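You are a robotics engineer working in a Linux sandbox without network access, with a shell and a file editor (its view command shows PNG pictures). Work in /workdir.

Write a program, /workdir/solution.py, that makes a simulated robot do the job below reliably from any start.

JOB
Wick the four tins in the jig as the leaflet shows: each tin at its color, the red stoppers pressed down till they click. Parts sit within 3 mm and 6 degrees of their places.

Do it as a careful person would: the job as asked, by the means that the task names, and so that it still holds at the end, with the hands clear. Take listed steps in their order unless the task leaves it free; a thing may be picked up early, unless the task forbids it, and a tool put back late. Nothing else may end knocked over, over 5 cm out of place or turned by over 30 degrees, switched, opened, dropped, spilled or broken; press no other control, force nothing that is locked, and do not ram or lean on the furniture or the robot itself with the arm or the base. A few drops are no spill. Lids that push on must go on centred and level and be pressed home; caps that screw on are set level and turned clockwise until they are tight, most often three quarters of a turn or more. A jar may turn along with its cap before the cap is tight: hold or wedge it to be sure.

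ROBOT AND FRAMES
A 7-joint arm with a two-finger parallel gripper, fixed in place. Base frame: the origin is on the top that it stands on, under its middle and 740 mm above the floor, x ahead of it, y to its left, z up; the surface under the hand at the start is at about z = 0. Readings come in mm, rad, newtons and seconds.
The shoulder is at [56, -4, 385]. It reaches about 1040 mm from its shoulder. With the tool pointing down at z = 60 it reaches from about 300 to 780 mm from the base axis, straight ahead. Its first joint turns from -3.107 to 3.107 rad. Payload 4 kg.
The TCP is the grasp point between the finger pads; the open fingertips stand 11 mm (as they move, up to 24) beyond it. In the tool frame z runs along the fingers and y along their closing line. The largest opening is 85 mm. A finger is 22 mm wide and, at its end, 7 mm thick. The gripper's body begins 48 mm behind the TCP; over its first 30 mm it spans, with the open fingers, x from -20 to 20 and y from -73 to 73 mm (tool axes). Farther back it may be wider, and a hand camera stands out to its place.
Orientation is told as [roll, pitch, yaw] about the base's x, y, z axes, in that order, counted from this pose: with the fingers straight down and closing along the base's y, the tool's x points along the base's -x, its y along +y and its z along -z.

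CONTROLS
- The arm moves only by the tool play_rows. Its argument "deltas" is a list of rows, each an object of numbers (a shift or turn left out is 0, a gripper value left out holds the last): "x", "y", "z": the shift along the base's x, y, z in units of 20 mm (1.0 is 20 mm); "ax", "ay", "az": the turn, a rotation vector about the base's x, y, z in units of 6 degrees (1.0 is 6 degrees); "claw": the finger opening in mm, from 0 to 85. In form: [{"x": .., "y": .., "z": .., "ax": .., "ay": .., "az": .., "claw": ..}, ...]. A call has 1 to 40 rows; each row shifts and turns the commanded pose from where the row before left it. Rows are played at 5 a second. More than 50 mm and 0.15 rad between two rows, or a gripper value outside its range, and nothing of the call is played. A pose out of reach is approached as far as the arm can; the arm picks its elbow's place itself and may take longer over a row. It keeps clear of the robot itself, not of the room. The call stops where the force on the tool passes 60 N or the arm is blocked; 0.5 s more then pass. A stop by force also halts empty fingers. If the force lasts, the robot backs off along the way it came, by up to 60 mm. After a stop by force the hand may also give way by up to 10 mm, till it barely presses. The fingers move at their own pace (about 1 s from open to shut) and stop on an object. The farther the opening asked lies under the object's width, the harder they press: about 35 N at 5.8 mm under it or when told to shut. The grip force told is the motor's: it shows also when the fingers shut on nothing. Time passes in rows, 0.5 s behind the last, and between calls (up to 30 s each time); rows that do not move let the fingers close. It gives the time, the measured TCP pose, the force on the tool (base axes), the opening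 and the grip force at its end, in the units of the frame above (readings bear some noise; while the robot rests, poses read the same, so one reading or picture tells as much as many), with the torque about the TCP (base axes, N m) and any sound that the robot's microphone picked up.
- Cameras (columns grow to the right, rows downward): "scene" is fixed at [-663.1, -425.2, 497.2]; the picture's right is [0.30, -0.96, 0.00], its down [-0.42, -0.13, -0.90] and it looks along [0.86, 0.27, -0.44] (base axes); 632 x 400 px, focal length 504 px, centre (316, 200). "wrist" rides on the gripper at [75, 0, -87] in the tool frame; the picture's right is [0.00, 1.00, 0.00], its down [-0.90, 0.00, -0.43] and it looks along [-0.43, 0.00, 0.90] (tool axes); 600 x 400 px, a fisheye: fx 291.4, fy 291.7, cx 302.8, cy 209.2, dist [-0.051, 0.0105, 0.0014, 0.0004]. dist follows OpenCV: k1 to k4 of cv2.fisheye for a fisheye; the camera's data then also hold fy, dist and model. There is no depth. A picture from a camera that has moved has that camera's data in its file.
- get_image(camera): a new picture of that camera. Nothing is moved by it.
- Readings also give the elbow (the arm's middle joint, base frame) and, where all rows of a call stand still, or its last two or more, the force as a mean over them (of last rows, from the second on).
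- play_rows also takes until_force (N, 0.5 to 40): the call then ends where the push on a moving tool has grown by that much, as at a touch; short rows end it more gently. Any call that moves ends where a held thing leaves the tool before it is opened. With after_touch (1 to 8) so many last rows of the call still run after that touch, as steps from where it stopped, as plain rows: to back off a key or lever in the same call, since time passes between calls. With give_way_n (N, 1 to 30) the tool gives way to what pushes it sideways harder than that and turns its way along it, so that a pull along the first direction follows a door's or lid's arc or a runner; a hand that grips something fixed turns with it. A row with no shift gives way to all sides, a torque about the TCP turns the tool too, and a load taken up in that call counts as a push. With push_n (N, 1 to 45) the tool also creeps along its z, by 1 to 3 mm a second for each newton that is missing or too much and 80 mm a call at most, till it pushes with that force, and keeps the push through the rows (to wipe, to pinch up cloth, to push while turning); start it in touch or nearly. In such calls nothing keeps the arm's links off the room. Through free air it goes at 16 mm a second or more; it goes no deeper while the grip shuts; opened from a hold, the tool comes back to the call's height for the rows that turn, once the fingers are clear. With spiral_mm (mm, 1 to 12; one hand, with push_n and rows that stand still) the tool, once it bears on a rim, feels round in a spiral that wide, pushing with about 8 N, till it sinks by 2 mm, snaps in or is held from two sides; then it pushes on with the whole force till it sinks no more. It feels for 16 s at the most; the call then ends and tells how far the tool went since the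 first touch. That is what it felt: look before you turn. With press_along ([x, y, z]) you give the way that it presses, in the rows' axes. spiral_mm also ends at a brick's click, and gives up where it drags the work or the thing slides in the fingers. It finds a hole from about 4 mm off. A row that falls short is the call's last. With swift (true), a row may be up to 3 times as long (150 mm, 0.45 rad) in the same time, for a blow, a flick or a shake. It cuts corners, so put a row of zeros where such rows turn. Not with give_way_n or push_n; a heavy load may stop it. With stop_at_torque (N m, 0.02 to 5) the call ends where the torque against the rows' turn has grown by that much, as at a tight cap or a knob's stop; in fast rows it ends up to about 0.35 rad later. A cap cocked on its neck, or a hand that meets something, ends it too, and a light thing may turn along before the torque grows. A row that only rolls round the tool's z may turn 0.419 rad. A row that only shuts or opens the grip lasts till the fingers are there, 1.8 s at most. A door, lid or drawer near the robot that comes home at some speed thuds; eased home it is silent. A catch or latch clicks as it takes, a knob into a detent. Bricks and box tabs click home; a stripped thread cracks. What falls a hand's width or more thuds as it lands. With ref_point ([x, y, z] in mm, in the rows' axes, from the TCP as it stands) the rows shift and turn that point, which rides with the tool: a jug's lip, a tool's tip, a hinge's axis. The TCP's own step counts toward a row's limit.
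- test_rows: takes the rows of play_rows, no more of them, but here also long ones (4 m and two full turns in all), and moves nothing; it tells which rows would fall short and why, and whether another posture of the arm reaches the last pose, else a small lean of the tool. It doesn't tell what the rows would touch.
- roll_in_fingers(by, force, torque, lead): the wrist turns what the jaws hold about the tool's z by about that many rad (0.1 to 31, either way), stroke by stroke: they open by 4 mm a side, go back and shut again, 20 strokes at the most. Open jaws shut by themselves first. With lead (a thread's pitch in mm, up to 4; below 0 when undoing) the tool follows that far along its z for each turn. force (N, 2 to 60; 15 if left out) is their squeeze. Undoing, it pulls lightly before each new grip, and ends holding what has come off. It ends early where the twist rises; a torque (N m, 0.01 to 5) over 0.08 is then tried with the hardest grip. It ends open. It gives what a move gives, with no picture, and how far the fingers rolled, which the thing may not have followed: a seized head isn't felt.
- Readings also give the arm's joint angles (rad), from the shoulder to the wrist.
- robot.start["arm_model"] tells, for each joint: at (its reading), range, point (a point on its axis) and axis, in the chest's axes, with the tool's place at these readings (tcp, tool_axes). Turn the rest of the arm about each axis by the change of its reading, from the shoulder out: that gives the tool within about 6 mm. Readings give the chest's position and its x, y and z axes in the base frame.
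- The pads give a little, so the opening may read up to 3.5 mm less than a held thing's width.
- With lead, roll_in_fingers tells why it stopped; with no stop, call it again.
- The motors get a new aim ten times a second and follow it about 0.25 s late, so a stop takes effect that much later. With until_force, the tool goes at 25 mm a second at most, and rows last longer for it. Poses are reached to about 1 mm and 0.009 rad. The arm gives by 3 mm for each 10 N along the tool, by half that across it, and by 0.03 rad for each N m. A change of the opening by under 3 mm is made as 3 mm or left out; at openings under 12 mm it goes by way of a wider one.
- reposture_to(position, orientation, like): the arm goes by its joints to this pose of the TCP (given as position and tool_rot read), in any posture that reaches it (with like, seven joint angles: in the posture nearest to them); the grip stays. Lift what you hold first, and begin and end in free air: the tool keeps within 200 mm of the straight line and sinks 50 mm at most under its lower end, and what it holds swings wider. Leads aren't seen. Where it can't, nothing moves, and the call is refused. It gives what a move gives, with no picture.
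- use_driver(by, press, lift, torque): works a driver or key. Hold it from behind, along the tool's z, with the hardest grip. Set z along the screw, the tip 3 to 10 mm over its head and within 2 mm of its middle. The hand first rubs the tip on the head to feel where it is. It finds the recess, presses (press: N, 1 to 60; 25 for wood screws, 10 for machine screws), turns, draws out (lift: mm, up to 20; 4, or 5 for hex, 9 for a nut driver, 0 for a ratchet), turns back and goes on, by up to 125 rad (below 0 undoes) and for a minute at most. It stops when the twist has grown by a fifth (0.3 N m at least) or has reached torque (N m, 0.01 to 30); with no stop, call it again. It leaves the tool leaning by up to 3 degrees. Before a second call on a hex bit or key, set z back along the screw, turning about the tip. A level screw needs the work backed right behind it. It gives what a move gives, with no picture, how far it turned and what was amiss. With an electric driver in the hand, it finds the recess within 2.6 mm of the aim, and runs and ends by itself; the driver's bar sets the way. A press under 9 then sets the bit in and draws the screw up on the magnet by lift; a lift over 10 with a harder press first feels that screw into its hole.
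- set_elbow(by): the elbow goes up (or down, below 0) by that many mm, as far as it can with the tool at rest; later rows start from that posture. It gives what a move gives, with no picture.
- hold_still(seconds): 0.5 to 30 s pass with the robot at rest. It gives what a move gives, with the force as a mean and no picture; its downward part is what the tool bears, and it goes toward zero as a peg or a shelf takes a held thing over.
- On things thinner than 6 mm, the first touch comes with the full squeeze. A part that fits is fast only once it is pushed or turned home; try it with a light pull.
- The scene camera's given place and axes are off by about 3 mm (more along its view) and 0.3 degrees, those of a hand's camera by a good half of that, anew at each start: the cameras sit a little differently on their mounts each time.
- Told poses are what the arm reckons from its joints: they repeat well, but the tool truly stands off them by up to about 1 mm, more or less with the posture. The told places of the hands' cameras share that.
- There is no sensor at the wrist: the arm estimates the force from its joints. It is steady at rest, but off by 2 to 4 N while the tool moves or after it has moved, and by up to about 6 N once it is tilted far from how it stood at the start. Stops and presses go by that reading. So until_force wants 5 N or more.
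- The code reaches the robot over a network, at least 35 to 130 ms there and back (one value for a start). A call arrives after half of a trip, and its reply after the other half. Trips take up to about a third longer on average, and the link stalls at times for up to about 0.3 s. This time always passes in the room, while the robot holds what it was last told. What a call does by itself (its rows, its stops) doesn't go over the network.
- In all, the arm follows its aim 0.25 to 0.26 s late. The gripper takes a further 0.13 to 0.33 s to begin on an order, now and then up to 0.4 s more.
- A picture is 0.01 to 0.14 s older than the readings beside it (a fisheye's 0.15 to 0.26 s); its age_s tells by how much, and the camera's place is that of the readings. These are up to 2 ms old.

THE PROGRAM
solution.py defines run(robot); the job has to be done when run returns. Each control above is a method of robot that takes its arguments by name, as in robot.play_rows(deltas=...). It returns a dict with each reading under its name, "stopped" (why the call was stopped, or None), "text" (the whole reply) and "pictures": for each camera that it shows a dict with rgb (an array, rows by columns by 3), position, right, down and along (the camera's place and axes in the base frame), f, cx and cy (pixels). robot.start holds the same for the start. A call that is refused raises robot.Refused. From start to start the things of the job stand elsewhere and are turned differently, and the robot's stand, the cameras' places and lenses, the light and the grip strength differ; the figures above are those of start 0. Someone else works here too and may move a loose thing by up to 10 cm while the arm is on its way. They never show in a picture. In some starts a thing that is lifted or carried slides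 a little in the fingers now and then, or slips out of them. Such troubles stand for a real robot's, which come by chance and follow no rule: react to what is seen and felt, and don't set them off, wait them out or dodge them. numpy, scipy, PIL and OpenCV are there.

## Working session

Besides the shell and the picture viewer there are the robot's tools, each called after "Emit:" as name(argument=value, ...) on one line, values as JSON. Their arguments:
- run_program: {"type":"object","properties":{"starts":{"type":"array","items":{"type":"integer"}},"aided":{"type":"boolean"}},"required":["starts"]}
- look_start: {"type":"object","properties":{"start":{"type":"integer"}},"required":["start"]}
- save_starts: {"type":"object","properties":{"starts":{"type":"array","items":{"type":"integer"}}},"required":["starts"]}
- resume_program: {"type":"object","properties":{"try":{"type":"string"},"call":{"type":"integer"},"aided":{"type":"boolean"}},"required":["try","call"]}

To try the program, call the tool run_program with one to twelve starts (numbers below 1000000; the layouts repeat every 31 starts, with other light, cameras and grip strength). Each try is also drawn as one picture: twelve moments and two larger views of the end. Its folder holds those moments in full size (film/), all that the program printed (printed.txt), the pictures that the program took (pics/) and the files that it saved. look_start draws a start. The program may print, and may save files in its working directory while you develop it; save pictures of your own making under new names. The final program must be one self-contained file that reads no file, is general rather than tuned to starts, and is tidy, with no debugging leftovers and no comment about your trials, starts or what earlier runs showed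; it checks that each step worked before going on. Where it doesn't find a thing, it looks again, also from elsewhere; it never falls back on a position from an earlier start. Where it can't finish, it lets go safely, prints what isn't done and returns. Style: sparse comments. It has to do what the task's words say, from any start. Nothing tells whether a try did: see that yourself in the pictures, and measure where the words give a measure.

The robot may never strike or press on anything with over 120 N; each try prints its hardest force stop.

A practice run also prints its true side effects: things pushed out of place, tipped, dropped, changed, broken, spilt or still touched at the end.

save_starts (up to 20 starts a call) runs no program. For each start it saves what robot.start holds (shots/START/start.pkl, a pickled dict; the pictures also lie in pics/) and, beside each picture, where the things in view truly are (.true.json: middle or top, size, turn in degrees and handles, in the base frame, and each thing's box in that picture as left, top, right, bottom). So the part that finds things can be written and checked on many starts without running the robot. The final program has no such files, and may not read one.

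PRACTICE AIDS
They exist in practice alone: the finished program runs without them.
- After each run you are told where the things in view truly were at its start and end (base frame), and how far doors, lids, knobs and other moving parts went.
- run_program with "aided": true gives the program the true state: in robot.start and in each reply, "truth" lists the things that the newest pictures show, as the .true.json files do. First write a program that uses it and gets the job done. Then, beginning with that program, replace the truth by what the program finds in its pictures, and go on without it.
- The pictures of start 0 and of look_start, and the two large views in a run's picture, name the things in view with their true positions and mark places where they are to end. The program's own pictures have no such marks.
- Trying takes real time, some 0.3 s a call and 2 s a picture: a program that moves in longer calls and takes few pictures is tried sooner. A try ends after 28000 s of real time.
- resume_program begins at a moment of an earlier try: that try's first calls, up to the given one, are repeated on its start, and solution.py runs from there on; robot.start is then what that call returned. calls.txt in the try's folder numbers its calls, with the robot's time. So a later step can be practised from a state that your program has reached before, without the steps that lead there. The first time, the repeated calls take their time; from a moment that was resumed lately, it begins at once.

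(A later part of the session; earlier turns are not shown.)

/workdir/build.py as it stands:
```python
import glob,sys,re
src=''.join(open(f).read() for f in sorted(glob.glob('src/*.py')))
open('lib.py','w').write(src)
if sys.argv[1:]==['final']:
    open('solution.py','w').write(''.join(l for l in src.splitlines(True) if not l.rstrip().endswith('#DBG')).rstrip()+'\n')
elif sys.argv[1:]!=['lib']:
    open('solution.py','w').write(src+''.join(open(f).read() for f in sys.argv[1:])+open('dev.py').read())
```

```bash
cd /workdir && cat src/g_arm.py src/h_plan.py
```

```text
@dataclass(eq=False)
class Pose:
    tcp: np.ndarray
    axes: np.ndarray

    @classmethod
    def of(cls, tcp, yaw, tilt):
        """With a positive tilt the wrist leans to the camera's side."""
        return cls(tcp, turn(UP, yaw) @ turn(LEFT, -tilt) * [-1, 1, -1])

    @property
    def yaw(self):
        return bearing(self.axes[:, 1]) - 90

    @property
    def tilt(self):
        return np.degrees(np.arctan2(-self.axes[2, 0], -self.axes[2, 2]))

    @property
    def wrist(self):
        return self.tcp - WRIST_TO_TCP * self.axes[:, 2]

    def moved(self, shift):
        return Pose(self.tcp + shift, self.axes)

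    def turned(self, angle):
        return Pose(self.tcp, turn(UP, angle) @ self.axes)

    def at_height(self, z):
        return Pose(at_height(self.tcp, z), self.axes)

    def in_hand(self, thing):
        return replace(thing, foot=(thing.foot - self.tcp) @ self.axes, axes=self.axes.T @ thing.axes)

    def in_room(self, held):
        return replace(held, foot=self.tcp + self.axes @ held.foot, axes=self.axes @ held.axes)


class Arm:
    UPPER, LOWER, NEAREST, FARTHEST = 420.8, 314.4, 252.0, 718.0

    def __init__(self, robot):
        self.robot = robot
        model, chest = robot.start["arm_model"], np.array(robot.start["chest position"])
        self.shoulder = at_height(chest + model["point"][0], chest[2])
        self.mount = np.zeros(6)
        self.clicks, self.missed = [], []
        self._read(robot.start)
        self.aim = self.pose

    def _read(self, reply):
        axes = Rotation.from_euler("xyz", reply["tool_rot"]).as_matrix() * [-1, 1, -1]
        self.pose = Pose(np.array(reply["position"], float), axes)
        self.gap = reply["finger_gap"]
        self.push = reply["contact_force"][2]
        self.last_joint = np.degrees(reply["joint angles"][-1])
        if any(word in str(reply.get("heard")) for word in ("snap", "click")):
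            self.clicks.append(self.pose.tcp)

    def clicked_at(self, place):
        return any(apart(click, place) < 40 for click in self.clicks)

    def joints(self, pose):
        """The joint angles that keep the elbow over the line from shoulder to wrist."""
        out = pose.wrist - self.shoulder
        cosine = (out @ out - self.UPPER ** 2 - self.LOWER ** 2) / (2 * self.UPPER * self.LOWER)
        elbow = np.arccos(np.clip(cosine, -1, 1))
        base = np.arctan2(out[1], out[0])
        shoulder = (np.arctan2(np.hypot(out[0], out[1]), out[2])
                    - np.arctan2(self.LOWER * np.sin(elbow), self.UPPER + self.LOWER * np.cos(elbow)))
        hand = Rotation.from_euler("ZY", [base, shoulder + elbow]).as_matrix().T @ pose.axes
        roll = wrap(np.arctan2(hand[1, 2], hand[0, 2]), np.pi)
        bend = np.arctan2(hand[0, 2] * np.cos(roll) + hand[1, 2] * np.sin(roll), hand[2, 2])
        spin = np.arctan2(hand[1, 0] - hand[0, 1], hand[0, 0] + hand[1, 1]) - roll
        return np.degrees([base, shoulder, 0, elbow, -roll, bend, wrap(np.pi - spin, 2 * np.pi)])

    def pose_at(self, joints):
        base, shoulder, _, elbow, roll, bend, spin = joints
        upper = turn(UP, base) @ turn(LEFT, shoulder)
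        lower = upper @ turn(LEFT, elbow)
        axes = lower @ turn(UP, -roll) @ turn(LEFT, bend) @ turn(UP, 180 - spin)
        return Pose(self.shoulder + (self.UPPER * upper + self.LOWER * lower + WRIST_TO_TCP * axes)[:, 2], axes)

    def between(self, start, end, share):
        """A pose on the even way round the shoulder, with the hand turning as the joints allow."""
        spin = (self.joints(end) - self.joints(start))[[0, 4, 6]].sum()
        ends = np.array([[apart(p.tcp, self.shoulder), bearing(self.outward(p)), p.tcp[2], p.yaw, p.tilt]
                         for p in (start, end)])
        ends[1, 3] = start.yaw + spin + wrap(end.yaw - start.yaw - spin)
        radius, side, z, yaw, tilt = ends[0] + share * (ends[1] - ends[0])
        return Pose.of(at_height(self.shoulder + radius * turn(UP, side)[:, 0], z), yaw, tilt)

    def swept(self, start, end):
        """Poses that a swing may pass through, whichever way the arm takes."""
        first, last = self.joints(start), self.joints(end)
        for share in np.linspace(0, 1, int(abs(last - first).max() / 4) + 3):
            yield self.pose_at(first + share * (last - first))
            yield self.between(start, end, share)

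    def outward(self, pose):
        return unit(at_height(pose.tcp - self.shoulder, 0))

    def reaches(self, *poses, spare=0.0):
        """Whether the arm can go through these poses without unwinding its wrist."""
        if any(apart(p.wrist, self.shoulder) < self.NEAREST + spare
               or np.linalg.norm(p.wrist - self.shoulder) > self.FARTHEST - spare for p in poses):
            return False
        if any(apart(p.tcp, q.tcp) < 15 and np.linalg.norm(p.axes - q.axes) < 0.17 for p in poses for q in self.missed):
            return False
        joints = np.array([self.joints(p) for p in poses])
        # Farther round, the arm would meet the pole on the stand.
        leftmost = np.interp(joints[:, 1], (28, 38), (84, 97))
        room = np.r_[leftmost - joints[:, 0], (85, 110, 160) - abs(joints[:, 4:]).max(0),
                     50 - np.ptp(joints[:, 4:], axis=0)]
        return room.min() > spare / 3

    def within_reach(self, pose):
        out = pose.wrist - self.shoulder
        radius = np.hypot(out[0], out[1])
        allowed = np.clip(radius, self.NEAREST + 1, np.sqrt(self.FARTHEST ** 2 - out[2] ** 2) - 1)
        return pose.moved(at_height(out, 0) * (allowed / radius - 1))

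    def nearest_reachable(self, pose):
        for change in sorted(range(-180, 180, 10), key=abs):
            turned = self.within_reach(pose.turned(change))
            if self.reaches(turned):
                return turned
        raise Trouble("the arm cannot get there")

    def follow(self, pose, step=30.0, **options):
        """Go straight to the pose; gives the reason if the arm stopped on the way."""
        start, shift = self.aim.tcp, pose.tcp - self.aim.tcp
        spin = Rotation.from_matrix(pose.axes @ self.aim.axes.T).as_rotvec(degrees=True)
        count = min(40, int(max(np.linalg.norm(shift) / step, np.linalg.norm(spin) / 8)) + 1)
        row = dict(zip(("x", "y", "z", "ax", "ay", "az"), (np.r_[shift / 20, spin / 6] / count).tolist()))
        reply = self.robot.play_rows(deltas=[row] * count, **options)
        self._read(reply)
        stop = reply["stopped"] or ("out of reach" if "out of reach" in reply["text"] else None)
        if stop and "row's line" in stop:
            self.aim = Pose(start + unit(shift) * ((self.pose.tcp - start) @ unit(shift)), pose.axes)
        else:
            self.aim = self.pose if stop else pose
        return stop

    def move(self, pose, **options):
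        stop = self.follow(pose, **options)
        if stop:
            self.missed.append(pose)
            raise Trouble(f"the arm stopped ({stop})")

    def rise(self, z):
        """Go straight up; where the robot's own body is in the way, go round it."""
        if self.aim.tcp[2] < z - 1:
            stop = self.follow(self.within_reach(self.aim.at_height(z)))
            if stop == "out of reach":
                self.follow(self.aim.moved(20 * self.outward(self.aim)))
                stop = self.follow(self.within_reach(self.aim.at_height(z)))
            if stop:
                raise Trouble(f"the arm stopped ({stop})")

    def leave_pole(self):
        angle = 65 - self.joints(self.aim)[0]
        if angle < -10:
            self.follow(Pose(self.shoulder + turn(UP, angle) @ (self.aim.tcp - self.shoulder), self.aim.turned(angle).axes))

    def swing(self, pose, splits=2):
        """Go to the pose by the joints, in stages if the whole swing is too wide."""
        try:
            reply = self.robot.reposture_to(
                position=pose.tcp.tolist(), like=np.radians(self.joints(pose)).tolist(),
                orientation=Rotation.from_matrix(pose.axes * [-1, 1, -1]).as_euler("xyz").tolist())
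        except self.robot.Refused:
            print('  refused', splits, self.joints(self.aim).round(), self.joints(pose).round(), self.aim.tcp.round(), pose.tcp.round()) #DBG
            if splits:
                self.swing(self.within_reach(self.between(self.aim, pose, 0.5)), splits - 1)
                self.swing(pose, splits - 1)
            else:
                self.move(pose)
            return
        self._read(reply)
        self.aim = pose
        if reply["stopped"] or np.linalg.norm(self.pose.tcp - pose.tcp) > 5:
            self.aim = self.pose
            self.missed.append(pose)
            print('  SWING STOP', reply['stopped'], self.pose.tcp) #DBG
            raise Trouble(f"the arm stopped ({reply['stopped']})")

    def press(self, most_force):
        """Push down harder and harder till a click is heard, then ease off."""
        start = self.aim
        # A loaded arm springs outward, so the push slants inward.
        way = -UP - at_height(start.tcp - self.shoulder, 0) / 1200
        for depth in np.arange(3.0, 36.0, 2.5):
            stop = self.follow(start.moved(way * depth), step=1.5)
            sunk = start.tcp[2] - self.pose.tcp[2]
            if stop or self.clicked_at(start.tcp) or self.push > most_force or sunk > 5:
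                break
        self.follow(start, step=3)

    def set_claw(self, opening):
        if abs(opening - self.gap) > 1:
            self._read(self.robot.play_rows(deltas=[{"claw": float(opening)}]))

    def look(self):
        self._read(self.robot.hold_still(seconds=0.5))
        return View(self.robot.get_image(camera="wrist")["pictures"]["wrist"], self.gap, self.mount)


# How far behind the fingertips a thing is gripped, its width there, and the squeeze.
GRIPS = {"tin": (10.0, 58.1, 3.1), "wick": (9.0, 2.4, 2.4), "bar": (5.0, 16.0, 5.0), "stopper": (4.5, 16.0, 16.0)}
ROOMY, TIGHT = 8.0, 1.2


@dataclass(eq=False)
class Grip:
    pose: Pose
    held: Thing
    width: float
    opening: float
    cost: float
    exact: bool


def sheet(xs, ys, z, step):
    spans = [np.linspace(a, b, int((b - a) / step) + 2) for a, b in (xs, ys)]
    return np.array([[x, y, z] for x, y in itertools.product(*spans)])


def tube(radius, heights, count):
    return np.vstack([circle(count) * radius + UP * z for z in heights])


@cache
def skin(kind):
    """Points over the parts of a thing that the hand could meet."""
    if kind == "stand":
        edge = rectangle((208, 348), 8)[0] + [16, 46, 0]
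        return np.vstack([sheet((-88, 120), (-128, 220), 100, 12), *(edge + UP * z for z in range(10, 101, 15)),
                          tube(62, range(100, 450, 12), 32) + [60, 0, 0],
                          tube(37, range(100, 450, 12), 16) + [-57, 175, 0]])
    if kind == "wall":
        return sheet((-520, 520), (0, 800), WALL_Y, 25)[:, [0, 2, 1]]
    if kind == "jig":
        half = np.array(JIG_SIZE) / 2
        top = sheet((-half[0], half[0]), (JIG_SHIFT - half[1], JIG_SHIFT + half[1]), JIG_TOP, 4)
        solid = np.hypot(top[:, :1] - POCKET_X, top[:, 1:2]).min(1) > POCKET_R
        tab = sheet((half[0], half[0] + 22), (-12, 12), 6, 4)
        walls = rectangle(JIG_SIZE, 5)[0] + [0, JIG_SHIFT, 0]
        return np.vstack([top[solid], tab, tab * [-1, 1, 1], walls + 7 * UP, walls + 14 * UP])
    length, width, height = SIZE[kind]
    if kind == "wick":
        return np.vstack([tube(length / 2, [1], 16), tube(1.5, np.linspace(0, height, 20), 4)])
    if kind in ("tin", "stopper"):
        return tube(length / 2, np.linspace(0, height, int(height / 5) + 1), int(length))
    face = sheet((-length / 2, length / 2), (-width / 2, width / 2), 0, 3 + width / 80)
    if kind == "leaflet":
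        sides, down = face[abs(face[:, 0]) > length / 2 - 1], turn(AHEAD, LEAFLET_LEAN) @ -UP
        return np.vstack([face, *(sides + down * depth for depth in range(12, 260, 12))])
    return np.vstack([face, face + UP * height])


def clearance(pose, width, opening, obstacles, held=None, enough=ROOMY):
    """The least room round the hand while its fingers go between two openings."""
    tip = tip_depth(width)
    boxes = [box((-11, 11), (-opening / 2 - 7.5, opening / 2 + 7.5), (tip - 38, tip)), *hand_boxes(opening)]
    if held:
        points = held.surface
        boxes.append(box(*zip(points.min(0), points.max(0))))
    middles, halves = map(np.array, zip(*boxes))
    body = middles[:, 2] < -48
    halves = halves + 2.0 * body[:, None]
    lowest = pose.tcp[2] + middles @ pose.axes[2] - halves @ abs(pose.axes[2])
    local = pose.axes.T @ (obstacles - pose.tcp).T
    for k, (low, high) in enumerate(zip((middles - halves).min(0), (middles + halves).max(0))):
        local = local[:, (local[k] > low - enough) & (local[k] < high + enough)]
    outside = np.maximum.reduce([abs(local[k] - middles[:, k, None]) - halves[:, k, None] for k in range(3)])
    return min(outside.min(initial=enough), lowest[body].min())


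def cramp(room):
    return ROOMY - room + 2 * max(0.0, 3 - room)


def holds_on(thing):
    """Where level jaws can close on a thing: point, heading, skew, offset, width there, and cost."""
    width, axis = GRIPS[thing.kind][1], thing.axes[:, 2]
    if thing.kind == "bar":
        sides = ((80.0, 0.15, (0, -6, 6), (0, -4, 4), 3),
                 (width, 0.72, (0, -15, 15, -28, 28), (0, -12, 12, -22, 22, -30, 30), 0),
                 (SIZE["bar"][2] - BAR_FEET, 0.72, (0, -20, 20), (-16, 16), 3))
        for (across, slope, skews, offsets, cost), line in zip(sides, thing.axes.T):
            for side, skew, offset in itertools.product((-90, 90), skews, offsets):
                if abs(line[2]) < slope:
                    yield thing.middle + 2.5 * axis, bearing(line) + side, skew, offset, across, cost
        return
    offsets = (0, -4, 4, -6.5, 6.5)
    if abs(axis[2]) < 0.3:
        point, across = (thing.world(UP) + 12 * UP, 2.0) if thing.kind == "wick" else (thing.middle, SIZE[thing.kind][2])
        for side, skew, offset in itertools.product((-90, 90), (0, -15, 15), offsets):
            yield point, bearing(axis) + side, skew, offset, across, 6
    if thing.kind == "wick":
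        heights = (27.0, 10.0, -4.0, -14.0) if thing.lean > 8 else (27.0,)
    else:
        heights = (axis[2] * (12.0 if thing.kind == "tin" else 1.5),)
    if abs(axis[2]) > 0.99:
        ways = itertools.product(np.arange(0, 360, 7.5), [0])
    else:
        ways = itertools.product((bearing(axis), bearing(-axis)), (0, -15, 15))
    for (yaw, skew), height, offset in itertools.product(ways, heights, offsets):
        yield thing.middle + height * axis, yaw, skew, offset, width, 0.05 * (heights[0] - height)


def grips_on(thing, obstacles):
    """Ways to take a thing, best first; only an exact one is good enough to seat it."""
    depth, options = GRIPS[thing.kind][0], []
    for point, yaw, skew, offset, width, cost in holds_on(thing):
        run = turn(UP, yaw)[:, 0]
        if thing.kind == "bar" and width < 70:
            run = thing.axes[:, 0]
        high = thing.kind == "wick" and thing.local(point)[2] > 60 and thing.lean < 75
        exact = (thing.lean < 8 or high) and abs(skew) <= 15 and abs(offset) <= 22
        point = point + offset * run
        under = (abs(obstacles - point)[:, :2].max(1) < 9) & (obstacles[:, 2] < point[2])
        room = point[2] - max(obstacles[under, 2].max(initial=0), thing.lowest)
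        cost += 0.3 * abs(skew) + np.sqrt(abs(offset)) + 3 * max(0.0, 7.5 - room)
        plays = (20,) if width < 5 else (13,) if width > 70 else (13, 7)
        options += [(cost + 0.12 * abs(tilt) + 2 * (play < 10), tilt, play, point, yaw, skew, width, room, exact)
                    for tilt, play in itertools.product(range(-52, 53, 4), plays)]
    for cost, tilt, play, point, yaw, skew, width, room, exact in sorted(options, key=lambda option: option[0]):
        corner = depth * np.cos(np.radians(tilt)) + 11 * abs(np.sin(np.radians(tilt)))
        middle = point + UP * max(0.0, corner - max(room - 2.2, min(room, 4.0)))
        pose, square = (Pose.of(middle, heading, tilt) for heading in (yaw + skew, yaw))
        pose, square = (p.moved(p.axes[:, 2] * (depth - tip_depth(width))) for p in (pose, square))
        yield Grip(pose, square.in_hand(thing), width, min(85.0, width + play + 0.45 * abs(skew)), cost, exact)


def tilt_to_raise(way):
    """The tool's tilt at which this direction of the tool frame points up."""
    return np.degrees(np.arctan2(-way[0], -way[2]))


def resting_tilts(held):
    """Tilts at which the held thing can be left on the table, and their costs: best upright, else on its side."""
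    top = held.axes[:, 2]
    side = held.axes[:, 1] if held.kind == "bar" else UP if abs(top[1]) > 0.72 else np.cross(LEFT, top)
    for way, cost in ((top, 0), (side, 30), (-side, 30), (-top, 60)):
        tilt = tilt_to_raise(way)
        for short in (0, 5) if held.kind == "wick" else (0, 10, 20):
            if abs(way[1]) < 0.72 and (not short or abs(tilt) > 30):
                yield tilt - np.sign(tilt) * short, cost + 0.4 * short


def pose_to_set(held, seat, yaw, tilt=None):
    """The tool pose that rests the held thing on a seat, upright unless a tilt is given."""
    pose = Pose.of(seat.foot, yaw, tilt_to_raise(held.axes[:, 2]) if tilt is None else tilt)
    if seat.kind == "bar":
        pose = pose.turned(wrap(seat.yaw - pose.in_room(held).yaw, 180))
    thing = pose.in_room(held)
    return pose.moved(seat.foot - (at_height(thing.middle, thing.lowest) if seat.kind == "spot" else thing.foot))


def carry_height(pose, held):
    """The TCP height at which the held thing passes over everything on the table."""
    lowest = pose.in_room(held).lowest
    return max(TRAVEL_Z, pose.tcp[2] - lowest + CARRY_Z)


def release_opening(width):
    return min(85.0, width + 12)


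def can_lean(arm, place, yaw, tilt, obstacles):
    """Whether the hand can come down at a place leaning far enough to turn a thing over."""
    pose = Pose.of(at_height(place, 30), yaw, tilt)
    return arm.reaches(pose, pose.moved(160 * UP), spare=12) and clearance(pose, 16, 85, obstacles) > 6


def plan_setting(arm, held, width, seat, obstacles, spare=0.0):
    """The best pose to set a held thing down, and its cost."""
    best = None, np.inf
    tilts = resting_tilts(held) if seat.kind == "spot" else [(tilt_to_raise(held.axes[:, 2]), 0)]
    for (tilt, cost), yaw in itertools.product(tilts, range(0, 360, 180 if seat.kind == "bar" else 15)):
        cost += 0.002 * tilt ** 2
        if abs(tilt) > 60 or cost >= best[1]:
            continue
        pose = pose_to_set(held, seat, seat.yaw + yaw, tilt)
        if arm.reaches(pose, pose.at_height(carry_height(pose, held)), spare=spare):
            room, thing = clearance(pose, width, release_opening(width), obstacles), pose.in_room(held)
            cost += cramp(room) + 0.004 * abs(arm.joints(pose)[6] - arm.last_joint)
            if 45 < thing.lean < 135:
                cost += 20 * (not can_lean(arm, thing.world(UP * SIZE[held.kind][2]), bearing(thing.axes[:, 2]), -50, obstacles))
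            if room > TIGHT + spare / 4 and cost < best[1]:
                best = pose, cost
    return best


def plan_grip(arm, thing, seat, obstacles, seat_obstacles):
    """The best grip that both takes the thing and can set it on the seat."""
    best, least, settings = None, np.inf, {}
    for grip in grips_on(thing, obstacles):
        pose, held = grip.pose, grip.held
        key = grip.width, round(pose.tilt), round(held.axes[0, 2], 1), round(held.foot[0] / 10)
        if grip.cost >= least:
            break
        if (grip.cost + settings.get(key, 0) >= least or not (grip.exact or seat.kind == "spot")
                or not arm.reaches(pose, pose.at_height(carry_height(pose, held)))):
            continue
        room = clearance(pose, grip.width, grip.opening, obstacles)
        if room < TIGHT:
            continue
        if key not in settings:
            settings[key] = plan_setting(arm, held, grip.width, seat, seat_obstacles, spare=6)[1]
        spin = arm.joints(pose)[6]
        turning_back = apart(pose.tcp, arm.aim.tcp) < 40 and abs(spin - arm.last_joint) > 30
        cost = grip.cost + cramp(room) + settings[key] + 0.004 * abs(spin) + 4 * turning_back
        if cost < least:
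            best, least = replace(grip, cost=cost), cost
    return best
```

```bash
cd /workdir && cat src/i_bench.py src/j_job.py; cat dev.py
```

```text
# Where the hand looks from, in the jig's frame: x, y, height, heading and tilt.
STATIONS = ((0, 20, 240, -70, 5), (-280, 0, 240, -60, 5), (-110, -100, 175, 0, 0), (-300, -110, 230, 70, 5),
            (-210, 50, 220, 90, 10), (0, -90, 190, 90, 0), (250, 60, 230, 90, 5), (300, -110, 230, 110, 0),
            (100, -100, 175, 180, 0), (280, 20, 240, -110, 5))
MORE_STATIONS = ((-340, -170, 200, 110, 0), (-340, 90, 200, 0, 0), (-180, -60, 165, -30, 0), (-50, -70, 165, -140, 0),
                 (60, -70, 165, -40, 0), (190, -60, 165, -150, 0), (90, 120, 200, 0, 0), (340, 150, 200, 180, 0),
                 (350, -190, 200, 70, 0))


class Bench:
    """What stands where on the table, and how the hand gets round it."""

    def __init__(self, arm):
        self.arm = arm
        self.jig = None
        self.colours = []
        self.fixed = [Thing("stand", np.zeros(3))]
        self.loose = []
        self.mishaps = 0
        self.stacks = [{} for _ in POCKET_X]

    def seated(self):
        return [thing for stack in self.stacks for thing in stack.values()]

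    def obstacles(self, *ignored):
        return np.vstack([thing.surface
                          for thing in self.fixed + self.loose + self.seated() if thing not in ignored])

    def seat(self, kind, pocket):
        return Thing(kind, self.jig.world([POCKET_X[pocket], 0, SEAT_Z[kind]]), turn(UP, self.jig.yaw + 90),
                     self.colours[pocket] if kind == "tin" else "")

    def parts_for(self, seat):
        return [thing for thing in self.loose if (thing.kind, thing.colour) == (seat.kind, seat.colour)]

    def part_at(self, seat):
        near = (thing for thing in self.parts_for(seat) if np.linalg.norm(thing.foot - seat.foot) < 9 and thing.lean < 15)
        return next(near, None)

    def free_spot(self, thing):
        """A clear place on the table, in easy reach; for a fallen thing, one with room to turn it over."""
        spots, obstacles = self.jig.world(sheet((-400, 400), (-170, 180), 0, 15)), self.obstacles(thing)
        room = cKDTree(obstacles[:, :2]).query(spots[:, :2])[0]
        radius = np.linalg.norm((spots - self.arm.shoulder)[:, :2], axis=1)
        merit = (np.minimum(room, 85) - np.maximum(abs(radius - 470) - 150, 0)
                 - 0.02 * np.linalg.norm(spots - thing.middle, axis=1))
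        if thing.lean > 30:
            tried = []
            for k in np.argsort(-merit):
                if len(tried) < 30 and all(apart(spots[k], spots[other]) > 40 for other in tried):
                    tried.append(k)
                    merit[k] += 25 * min(3, *(sum(can_lean(self.arm, spots[k], yaw, tilt, obstacles)
                                                  for yaw in range(0, 360, 20)) for tilt in (-50, 42)))
        return Thing("spot", spots[merit.argmax()])

    def draw_out(self, held):
        """Draw a held thing out from under the stand's edge, so that it can be lifted."""
        arm, stand, obstacles = self.arm, cKDTree(skin("stand")[:, :2]), self.obstacles()

        def is_out(pose):
            return stand.query(pose.in_room(held).surface[:, :2])[0].min() > 9

        if not is_out(arm.aim):
            poses = (arm.aim.moved(far * way + 25 * UP) for far in (12, 24, 36, 48) for way in circle(12))
            arm.move(max(filter(is_out, poses), default=arm.aim,
                         key=lambda pose: round(clearance(pose, arm.gap, arm.gap, obstacles))), step=10)

    def route(self, goal, held):
        """The poses of the lowest and straightest swing that clears everything."""
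        arm, obstacles, routes = self.arm, self.obstacles(), []
        least = max(carry_height(pose, held) for pose in (arm.aim, goal)) if held else TRAVEL_Z
        for extra, detour in sorted(itertools.product(range(0, 241, 30), (0, -10, -100, 100, -200)), key=np.linalg.norm):
            stops = [arm.within_reach(pose.at_height(max(least + extra, pose.tcp[2]))) for pose in (arm.aim, goal)]
            if detour:
                middle = arm.between(*stops, 0.5)
                stops.insert(1, arm.within_reach(middle.moved(detour * arm.outward(middle))))
                if not arm.reaches(stops[1]):
                    continue
            room = [min(clearance(pose, arm.gap, arm.gap, obstacles, held, 22), pose.tcp[2] - least + 45)
                    for leg in zip(stops, stops[1:]) for pose in arm.swept(*leg)]
            routes.append((round(min(room)), stops))
            if min(room) > max(6, min(room[0], room[-1]) - 3):
                break
        if max(r[0] for r in routes) < 7: print('  way', [r[0] for r in routes]) #DBG
        room, stops = max(routes, key=lambda route: route[0])
        if room < -3:
            raise Trouble("there is no clear way")
        return stops

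    def travel(self, goal, held=None):
        """Go up, swing across, and come down at the goal."""
        arm = self.arm
        if apart(arm.aim.tcp, goal.tcp) > 15 or np.linalg.norm(arm.aim.axes - goal.axes) > 0.22:
            start, *stops = self.route(goal, held)
            arm.rise(start.tcp[2])
            for stop in stops:
                arm.swing(stop)
        if np.linalg.norm(arm.aim.tcp - goal.tcp) + 100 * np.linalg.norm(arm.aim.axes - goal.axes) > 0.2:
            arm.move(goal)

    def look_from(self, pose):
        self.travel(self.arm.nearest_reachable(pose))
        return self.arm.look()

    def look_round(self):
        """Two views from beside where the hand is, as far as there is room."""
        arm, middle, obstacles, views = self.arm, self.arm.aim, self.obstacles(), []
        for side, up in ((-45, 0), (45, 0), (0, 0), (0, 40)):
            pose = arm.within_reach(middle.moved(side * middle.axes[:, 1] + up * UP))
            if len(views) < 2 and (not side or clearance(pose, arm.gap, arm.gap, obstacles, enough=15) > 12):
                arm.move(pose)
                views.append(arm.look())
        arm.move(middle)
        return views

    def look_closely(self, thing):
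        """Views of a thing from all round it."""
        poses, outward = [], bearing(thing.middle - self.arm.shoulder)
        for way in circle(6):
            yaw = outward + 180 + np.clip(wrap(bearing(way) - outward), -100, 100)
            pose = Pose.of(at_height(thing.middle + 115 * way, LOOK_Z + 10), yaw, 0)
            poses.append(pose.moved(-CAMERA_AT[0] * pose.axes[:, 0]))
        return self.look_from_all(poses)

    def search_jig(self):
        self.jig = find_jig(self.arm.look())
        for radius, side in itertools.product((330, 450), (35, 0, -40, 70, -80)):
            if self.jig:
                return
            place = at_height(self.arm.shoulder + turn(UP, side)[:, 0] * radius, 300)
            with suppress(Trouble):
                self.arm.rise(300)
                self.jig = find_jig(self.look_from(Pose.of(place, side + 25, -8)))
        if not self.jig:
            raise Trouble("the jig was not found")

    def look_from_all(self, poses):
        arm, obstacles, views = self.arm, self.obstacles(), []
        arm.rise(TRAVEL_Z)
        for pose in sorted(map(arm.nearest_reachable, poses), key=lambda pose: -arm.last_joint * arm.joints(pose)[6]):
            for raised in (pose.moved(up * UP) for up in (0, 40, 80)):
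                if clearance(raised, 85, 85, obstacles) >= ROOMY and arm.reaches(raised):
                    with suppress(Trouble):
                        self.travel(raised)
                        arm.set_claw(85)
                        views.append(arm.look())
                    break
        if len(views) < 2:
            raise Trouble("there is no room to look")
        return views

    def tour(self, stations):
        """Views of the whole table, from slightly other places each time."""
        shift = turn(UP, 137 * self.mishaps)[:, 0] * min(20, 10 * self.mishaps)
        return self.look_from_all(Pose.of(self.jig.world(shift + [x, y, z]), self.jig.yaw + heading + shift[0], tilt)
                                  for x, y, z, heading, tilt in stations)

    def set_up(self):
        """Find the jig, its labels and all that stands round it."""
        self.arm.leave_pole()
        self.search_jig()
        stand = self.fixed[0]
        self.fixed = [stand, replace(self.jig, kind="wall"), leaflet_at(self.jig, -60), leaflet_at(self.jig, 60)]
        views = self.tour(STATIONS)
        self.jig, self.arm.mount, error = calibrate(views, self.jig)
        if error > 0.8:
            raise Trouble("the jig could not be measured")
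        self.fixed = [stand, self.jig]
        scan = Scan(views, self.jig, self.fixed)
        self.fixed += [scan.leaflet(), *scan.find("rest", 1), replace(self.jig, kind="wall")]
        self.colours = [TIN_COLOURS[k] for k in linear_sum_assignment(label_costs(views, self.jig))[1]]
        self.survey(views)

    def survey_again(self):
        """After a mishap; a seated part that has been knocked counts as loose again."""
        def stands(thing, views):
            seen = inspect(thing, views)
            print('  stands?', thing.kind, round(seen.score, 2), (seen.foot - thing.foot).round(1), round(seen.lean)) if not (seen.score > 0.25 and sits_well(seen, thing)) else 0 #DBG
            return seen.score > 0.25 and sits_well(seen, thing)

        self.mishaps += 1
        views = self.tour(STATIONS)
        for pocket, stack in enumerate(self.stacks):
            top = self.seat(PARTS[len(stack) - 1], pocket)
            if stack and not stands(top, views) and not stands(top, self.look_closely(top)):
                stack.popitem()
        self.survey(views)

    def survey(self, views):
        """Find the parts that are not yet seated; where some do not show, look from elsewhere too."""
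        if not self.take_stock(views):
            self.take_stock(views + self.tour(MORE_STATIONS), thorough=True)

    def take_stock(self, views, thorough=False):
        seats = [self.seat(kind, pocket) for kind in ("tin", "stopper", "bar", "wick")
                 for pocket, stack in enumerate(self.stacks) if kind not in stack]
        scan = Scan(views, self.jig, self.fixed + self.seated(), seats)
        missing, found = Counter((seat.kind, seat.colour) for seat in seats), []
        for fallen in (False, True)[:1 + thorough]:
            new = [thing for (kind, colour), count in missing.items() for thing in scan.find(kind, count, colour, fallen)]
            for thing in new:
                unmoved = any(apart(thing.foot, old.foot) < 3 and not old.doubtful for old in self.parts_for(thing))
                thing.doubtful = fallen or (self.mishaps > 0 and not unmoved)
            missing -= Counter((thing.kind, thing.colour) for thing in new)
            found += new
        self.loose = found
        self.scan = scan if __name__ == 'lib' else None #DBG
        print('  stock', len(self.loose), '/', len(seats), 'min %.2f' % min([t.score for t in self.loose] + [1]), *['%s%s l%d' % (t.kind, t.middle.round(), t.lean) for t in self.loose if t.doubtful]) #DBG
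        return not missing


# Heights over a seat: from which a part is felt down, at which it has caught, and at which it can be shifted.
HOVER = {"tin": 22.0, "wick": 48.0, "bar": 52.0, "stopper": 40.0, "spot": 20.0}
CAUGHT = {"tin": 3.2, "wick": 7.0, "bar": 7.0, "stopper": 7.0}
FREE = {"tin": 16.0, "wick": 5.0, "bar": 2.0, "stopper": 2.0}
LOOK_Z = 125.0
TRIES = 8


class Job:
    def __init__(self, robot):
        self.arm = Arm(robot)
        self.bench = Bench(self.arm)
        self.grip = None

    def round_seat(self, seat, *ignored):
        stack = [thing for thing in self.bench.seated() if apart(thing.foot, seat.foot) < 10]
        return self.bench.obstacles(*stack, *ignored)

    def plan(self, thing, seat):
        return plan_grip(self.arm, thing, seat, self.round_seat(thing, thing), self.round_seat(seat, thing))

    def hover(self, thing, seat):
        grip = self.plan(thing, seat)
        if not grip:
            raise Trouble(f"there is no way to grip the {thing.kind}")
        self.arm.set_claw(grip.opening)
        self.bench.travel(grip.pose.at_height(max(LOOK_Z, grip.pose.tcp[2] + 40)))
        return grip

    def check_grip(self):
        kind, width = self.grip.held.kind, self.grip.width
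        if not max(1.0, width - min(4.5, 0.6 * GRIPS[kind][2])) < self.arm.gap < width + 2.5:
            raise Trouble(f"the {kind} is not in the fingers")

    @staticmethod
    def update(thing, seen):
        if seen.score < LIKELY:
            raise Trouble(f"the {thing.kind} is no longer where it was")
        thing.foot, thing.axes = seen.foot - UP * seen.lowest * (seen.lowest < 2), seen.axes

    def take(self, thing, seat):
        arm = self.arm
        thing.doubtful, upright = True, thing.lean < 8
        if upright:
            self.hover(thing, seat)
            tag('pre', thing.kind) #DBG
            seen = locate(thing, self.bench.look_round(), 10)
            note('pre', seen, thing) #DBG
            self.update(thing, seen)
        grip = self.hover(thing, seat)
        arm.move(grip.pose, step=5, until_force=12)
        tag('at', thing.kind) #DBG
        view = arm.look()
        seen = refine(search(thing, [view], 5), [view], [AHEAD, LEFT])
        note('at', seen, thing) #DBG
        if seen.score < (0.25 if upright else 0.15) or (upright and apart(seen.foot, thing.foot) > 4):
            raise Trouble(f"the {thing.kind} is no longer where it was")
        arm.set_claw(max(0.0, grip.width - GRIPS[thing.kind][2]))
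        if upright:
            grip.held.foot += (seen.foot - thing.foot) @ grip.pose.axes * [0.5, 0, 0.5]
        self.grip = grip
        self.check_grip()
        self.bench.loose.remove(thing)
        self.bench.draw_out(grip.held)

    def measure_held(self):
        """Look at the held thing, and allow for how it has slid or turned in the fingers."""
        tag('over', self.grip.held.kind) #DBG
        views, pose = [self.arm.look()], self.arm.pose
        self.check_grip()
        thing, (x, y, z) = pose.in_room(self.grip.held), pose.axes.T
        slides = np.arange(-9, 9.1, 0.75)
        scores = Match(thing, views)(thing.foot + np.outer(slides, z), thing.axes) - 0.008 * abs(slides)
        spins = [0.4 * y] * (thing.kind in ("tin", "bar")) + [UP] * (self.grip.width > 70)
        seen = refine(replace(thing, foot=thing.foot + slides[scores.argmax()] * z), views, [x / 4, 0.4 * y, z], spins)
        note('over', seen, thing) #DBG
        if apart(seen.foot, thing.foot) > 6 or seen.score < 0.2:
            raise Trouble(f"the {thing.kind} has slid in the fingers")
        moved = np.linalg.norm(seen.foot - thing.foot) > 3.5 or np.linalg.norm(seen.axes - thing.axes) > 0.06
        if moved or thing.kind == "tin":
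            self.grip.held = pose.in_hand(seen)

    def feel_down(self, pose, below=7.0):
        """Go down till the held thing rests; gives how far over the pose that is."""
        self.arm.follow(pose.moved(-below * UP), step=2.5, until_force=6)
        self.check_grip()
        return self.arm.pose.tcp[2] - pose.tcp[2]

    def insert(self, pose):
        """Feel the held thing into its seat; where it catches, try a little to each side."""
        arm = self.arm
        for shift in (*np.zeros((2, 3)), *(1.2 * circle(4)), *(2.5 * circle(6))):
            goal = pose.moved(turn(UP, pose.yaw) @ shift)
            arm.move(goal.at_height(arm.aim.tcp[2]))
            height = self.feel_down(goal)
            if abs(height) > 2: print('  %s dz %.1f' % (self.grip.held.kind, height), shift[:2].round(1), 'tilt %d' % pose.tilt) #DBG
            if height < CAUGHT[self.grip.held.kind]:
                return
            arm.move(arm.aim.moved(4 * UP))
        raise Trouble(f"the {self.grip.held.kind} does not go into its seat")

    def release(self):
        self.arm.set_claw(release_opening(self.grip.width))
        self.grip = None
        self.arm.rise(LOOK_Z + 5)

    def carry(self, seat):
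        held = self.grip.held
        pose, _ = plan_setting(self.arm, held, self.grip.width, seat, self.round_seat(seat))
        if not pose:
            raise Trouble(f"there is no way to set the {held.kind} down")
        self.bench.travel(pose.moved(HOVER[seat.kind] * UP), held)
        return pose

    def put_aside(self):
        """Leave the held thing on a clear part of the table, as near to upright as the hand can turn it."""
        spot = self.bench.free_spot(self.arm.pose.in_room(self.grip.held))
        self.feel_down(self.carry(spot), below=12)
        self.bench.loose.append(replace(self.arm.pose.in_room(self.grip.held), doubtful=True))
        print('  aside', self.grip.held.kind, 'tilt %d -> %d lean %d low %.1f' % (self.grip.pose.tilt, self.arm.aim.tilt, self.bench.loose[-1].lean, self.bench.loose[-1].lowest)) #DBG
        self.release()

    def examine(self, thing):
        """Find out how a thing rests that has fallen or been moved."""
        tag('exam', thing.kind) #DBG
        seen = settle(thing, self.bench.look_closely(thing), 12.5)
        note('exam', seen, thing) #DBG
        self.update(thing, seen)
        thing.doubtful = False

    def move_aside(self, thing):
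        if thing.doubtful:
            self.examine(thing)
        self.take(thing, self.bench.free_spot(thing))
        self.put_aside()

    def make_room(self):
        """Move aside the parts that the filled jig would hem in."""
        bench = self.bench
        tall = [thing for thing in bench.loose if thing.kind in ("tin", "wick")]
        filled = [bench.seat(kind, pocket).surface for kind in PARTS for pocket in range(len(POCKET_X))]
        for thing in [thing for thing in bench.loose if thing not in tall]:
            spot = bench.free_spot(thing)
            now = self.plan(thing, spot)
            later = plan_grip(self.arm, thing, spot, np.vstack([bench.obstacles(thing, *tall), *filled]), bench.obstacles(thing))
            if now and not (later and later.cost < now.cost + 5):
                print('  early', thing.kind, thing.foot.round(), round(now.cost), later and round(later.cost)) #DBG
                self.move_aside(thing)

    def click_home(self, seat):
        """Press the stopper down, first in the grip and then with the fingertips, till it clicks."""
        arm = self.arm
        if not arm.clicked_at(seat.foot):
            arm.press(21)
        if not arm.clicked_at(seat.foot):
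            top = Pose(seat.world(UP * SIZE["stopper"][2]), arm.aim.axes)
            top = top.moved(-top.axes @ [11 * np.clip(top.tilt / 8, -1, 1), 0, tip_depth(7)])
            arm.set_claw(release_opening(self.grip.width))
            arm.move(top.moved(4 * UP))
            arm.set_claw(7)
            arm.move(top.moved(0.5 * UP))
            arm.press(48)
            arm.move(top.moved(5 * UP))
            print('  top press', arm.clicked_at(seat.foot), 'tilt %d' % top.tilt) #DBG

    def choose(self, seat):
        """The part that is easiest to bring to the seat; if need be, one is first stood up within easy reach."""
        for _ in range(10):
            parts = self.bench.parts_for(seat)
            grips = {thing: grip for thing in parts if not thing.doubtful and (grip := self.plan(thing, seat))}
            if grips:
                return min(grips, key=lambda thing: grips[thing].cost)
            if doubtful := [thing for thing in parts if thing.doubtful]:
                self.examine(doubtful[0])
            elif movable := [thing for thing in parts if self.plan(thing, self.bench.free_spot(thing))]:
                self.move_aside(movable[-1])
            else:
                break
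        raise Trouble(f"no {seat.kind} was found within reach")

    def clear_seat(self, seat):
        for thing in list(self.bench.loose):
            points = thing.surface[thing.surface[:, 2] > POCKET_FLOOR]
            if (np.linalg.norm((points - seat.foot)[:, :2], axis=1) < POCKET_R + (4 if seat.kind == "tin" else -3)).any():
                self.move_aside(thing)

    def fit(self, seat, wick):
        """Bring a part to its seat, or right the one that is there, and see how it sits."""
        aim = replace(seat, foot=at_height((seat.foot + wick.foot) / 2, seat.foot[2])) if wick else seat
        if thing := self.bench.part_at(seat):
            print('  righting', thing.kind, (thing.foot - seat.foot).round(1), round(thing.lean), round(wrap(thing.yaw - seat.yaw, 180))) #DBG
            self.take(thing, aim)
            self.arm.move(self.arm.aim.moved(FREE[seat.kind] * UP))
        else:
            self.clear_seat(seat)
            self.take(self.choose(seat), aim)
            self.carry(aim)
        self.measure_held()
        self.insert(pose_to_set(self.grip.held, aim, self.arm.aim.yaw))
        if seat.kind == "stopper":
            self.click_home(aim)
        self.release()
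        tag('post', seat.kind, int(np.argmin(abs(self.bench.jig.local(seat.foot)[0] - POCKET_X)))) #DBG
        seen = inspect(seat, self.bench.look_round())
        note('post', seen, seat) #DBG
        if seen.score < LIKELY:
            raise Trouble(f"the {seat.kind} is not at its seat")
        self.bench.loose.append(seen)

    def let_go(self):
        """Put down what the hand holds, and lift it clear."""
        arm = self.arm
        if self.grip:
            with suppress(Trouble):
                self.check_grip()
                self.put_aside()
        if self.grip:
            with suppress(Trouble):
                self.check_grip()
                self.feel_down(arm.aim.at_height(20))
            self.release()
        arm.rise(TRAVEL_Z)

    @contextmanager
    def recovering(self):
        """After any trouble, free the hand and find out anew where everything is."""
        try:
            yield
        except Trouble as trouble:
            print(f"Looking again: {trouble}.")
            self.let_go()
            tag('tour') #DBG
            self.bench.survey_again()

    def accept(self, seat, stack):
        """Count the part at the seat as done if it sits well."""
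        thing = self.bench.part_at(seat)
        if thing and sits_well(thing, seat) and (seat.kind != "stopper" or self.arm.clicked_at(seat.foot)):
            self.bench.loose.remove(thing)
            stack[seat.kind] = thing
        return seat.kind in stack

    def work(self):
        tag('tour') #DBG
        self.bench.set_up()
        tag('cal', self.bench.jig.foot, self.bench.jig.yaw, self.arm.mount) #DBG
        for _ in range(TRIES):
            with self.recovering():
                self.make_room()
                break
        tries = Counter()
        while steps := [(len(stack), pocket) for pocket, stack in enumerate(self.bench.stacks)
                        if len(stack) < len(PARTS) and tries[len(stack), pocket] < TRIES]:
            step, pocket = min(steps)
            tries[step, pocket] += 1
            seat, stack = self.bench.seat(PARTS[step], pocket), self.bench.stacks[pocket]
            if not self.accept(seat, stack):
                with self.recovering():
                    self.fit(seat, stack.get("wick"))
                self.accept(seat, stack)


def run(robot):
    job = Job(robot)
    try:
        job.work()
    except Trouble as trouble:
        print(f"Stopped: {trouble}")
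    with suppress(Trouble):
        job.let_go()
    missing = [f"{kind} at pocket {pocket + 1}" for kind in PARTS
               for pocket, stack in enumerate(job.bench.stacks) if kind not in stack]
    print("Not done: " + ", ".join(missing) if missing else "All four tins are wicked.")


import pickle as _pk
class _Log:
    def __init__(s, robot):
        s._r = robot; s.start = robot.start; s.Refused = robot.Refused; s.n = 0
        s._f = open('log.pkl', 'wb'); s._put('start', {}, robot.start)
    def _put(s, name, k, o):
        o = dict(o); o['pictures'] = {c: {a: b for a, b in p.items() if a != 'rgb'} for c, p in o.get('pictures', {}).items()}
        _pk.dump((name, k, o), s._f); s._f.flush()
        if o.get('truth') is not None: s.truth = o['truth']
    def __getattr__(s, name):
        if name == 'truth': return None
        def f(**k):
            o = getattr(s._r, name)(**k); s.n += 1; s._put(name, k, o); return o
        return f
def tag(*a): _L._put('tag', {'tag': a}, {})
def note(what, seen, ref):
    _L._put('note', dict(what=what, kind=seen.kind, foot=seen.foot, axes=seen.axes, score=seen.score, ref=ref.foot.copy(), ref_axes=ref.axes.copy()), {})
    d = apart(seen.foot, ref.foot)
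    if what == 'exam': print('  exam %s%s l%d s%.2f' % (seen.kind, seen.middle.round(), seen.lean, seen.score), [(t['tilt'], round(float(np.linalg.norm(seen.middle - t['centre'])), 1)) for t in _L.truth or [] if t['name'].endswith(seen.kind) and apart(t['centre'], seen.middle) < 25])
    elif d > 2.2 or seen.score < (.3 if what == 'over' else .4): print('  %s %s d%.1f s%.2f' % (what, seen.kind, d, seen.score))
_run = run
def run(robot):
    global _L
    _L = _Log(robot)
    _run(_L)

import builtins as _b
_lines = []
def print(*a):
    s = ' '.join(map(str, a)); _lines.append(s)
    with open('full.txt', 'a') as f: f.write(s + '\n')
    if not s.startswith(('  stock', '  exam', '  top press True', '  aside')): _b.print(s[:110])
```

```bash
cd /workdir && python3 build.py && python3 -m py_compile solution.py && grep -c sab solution.py; ls runs | tail -3; df -h . | tail -1
```

```text
1
023_start43
023_start47
023_start62
/dev/vda        252G  6.4G   75G   8% /
```

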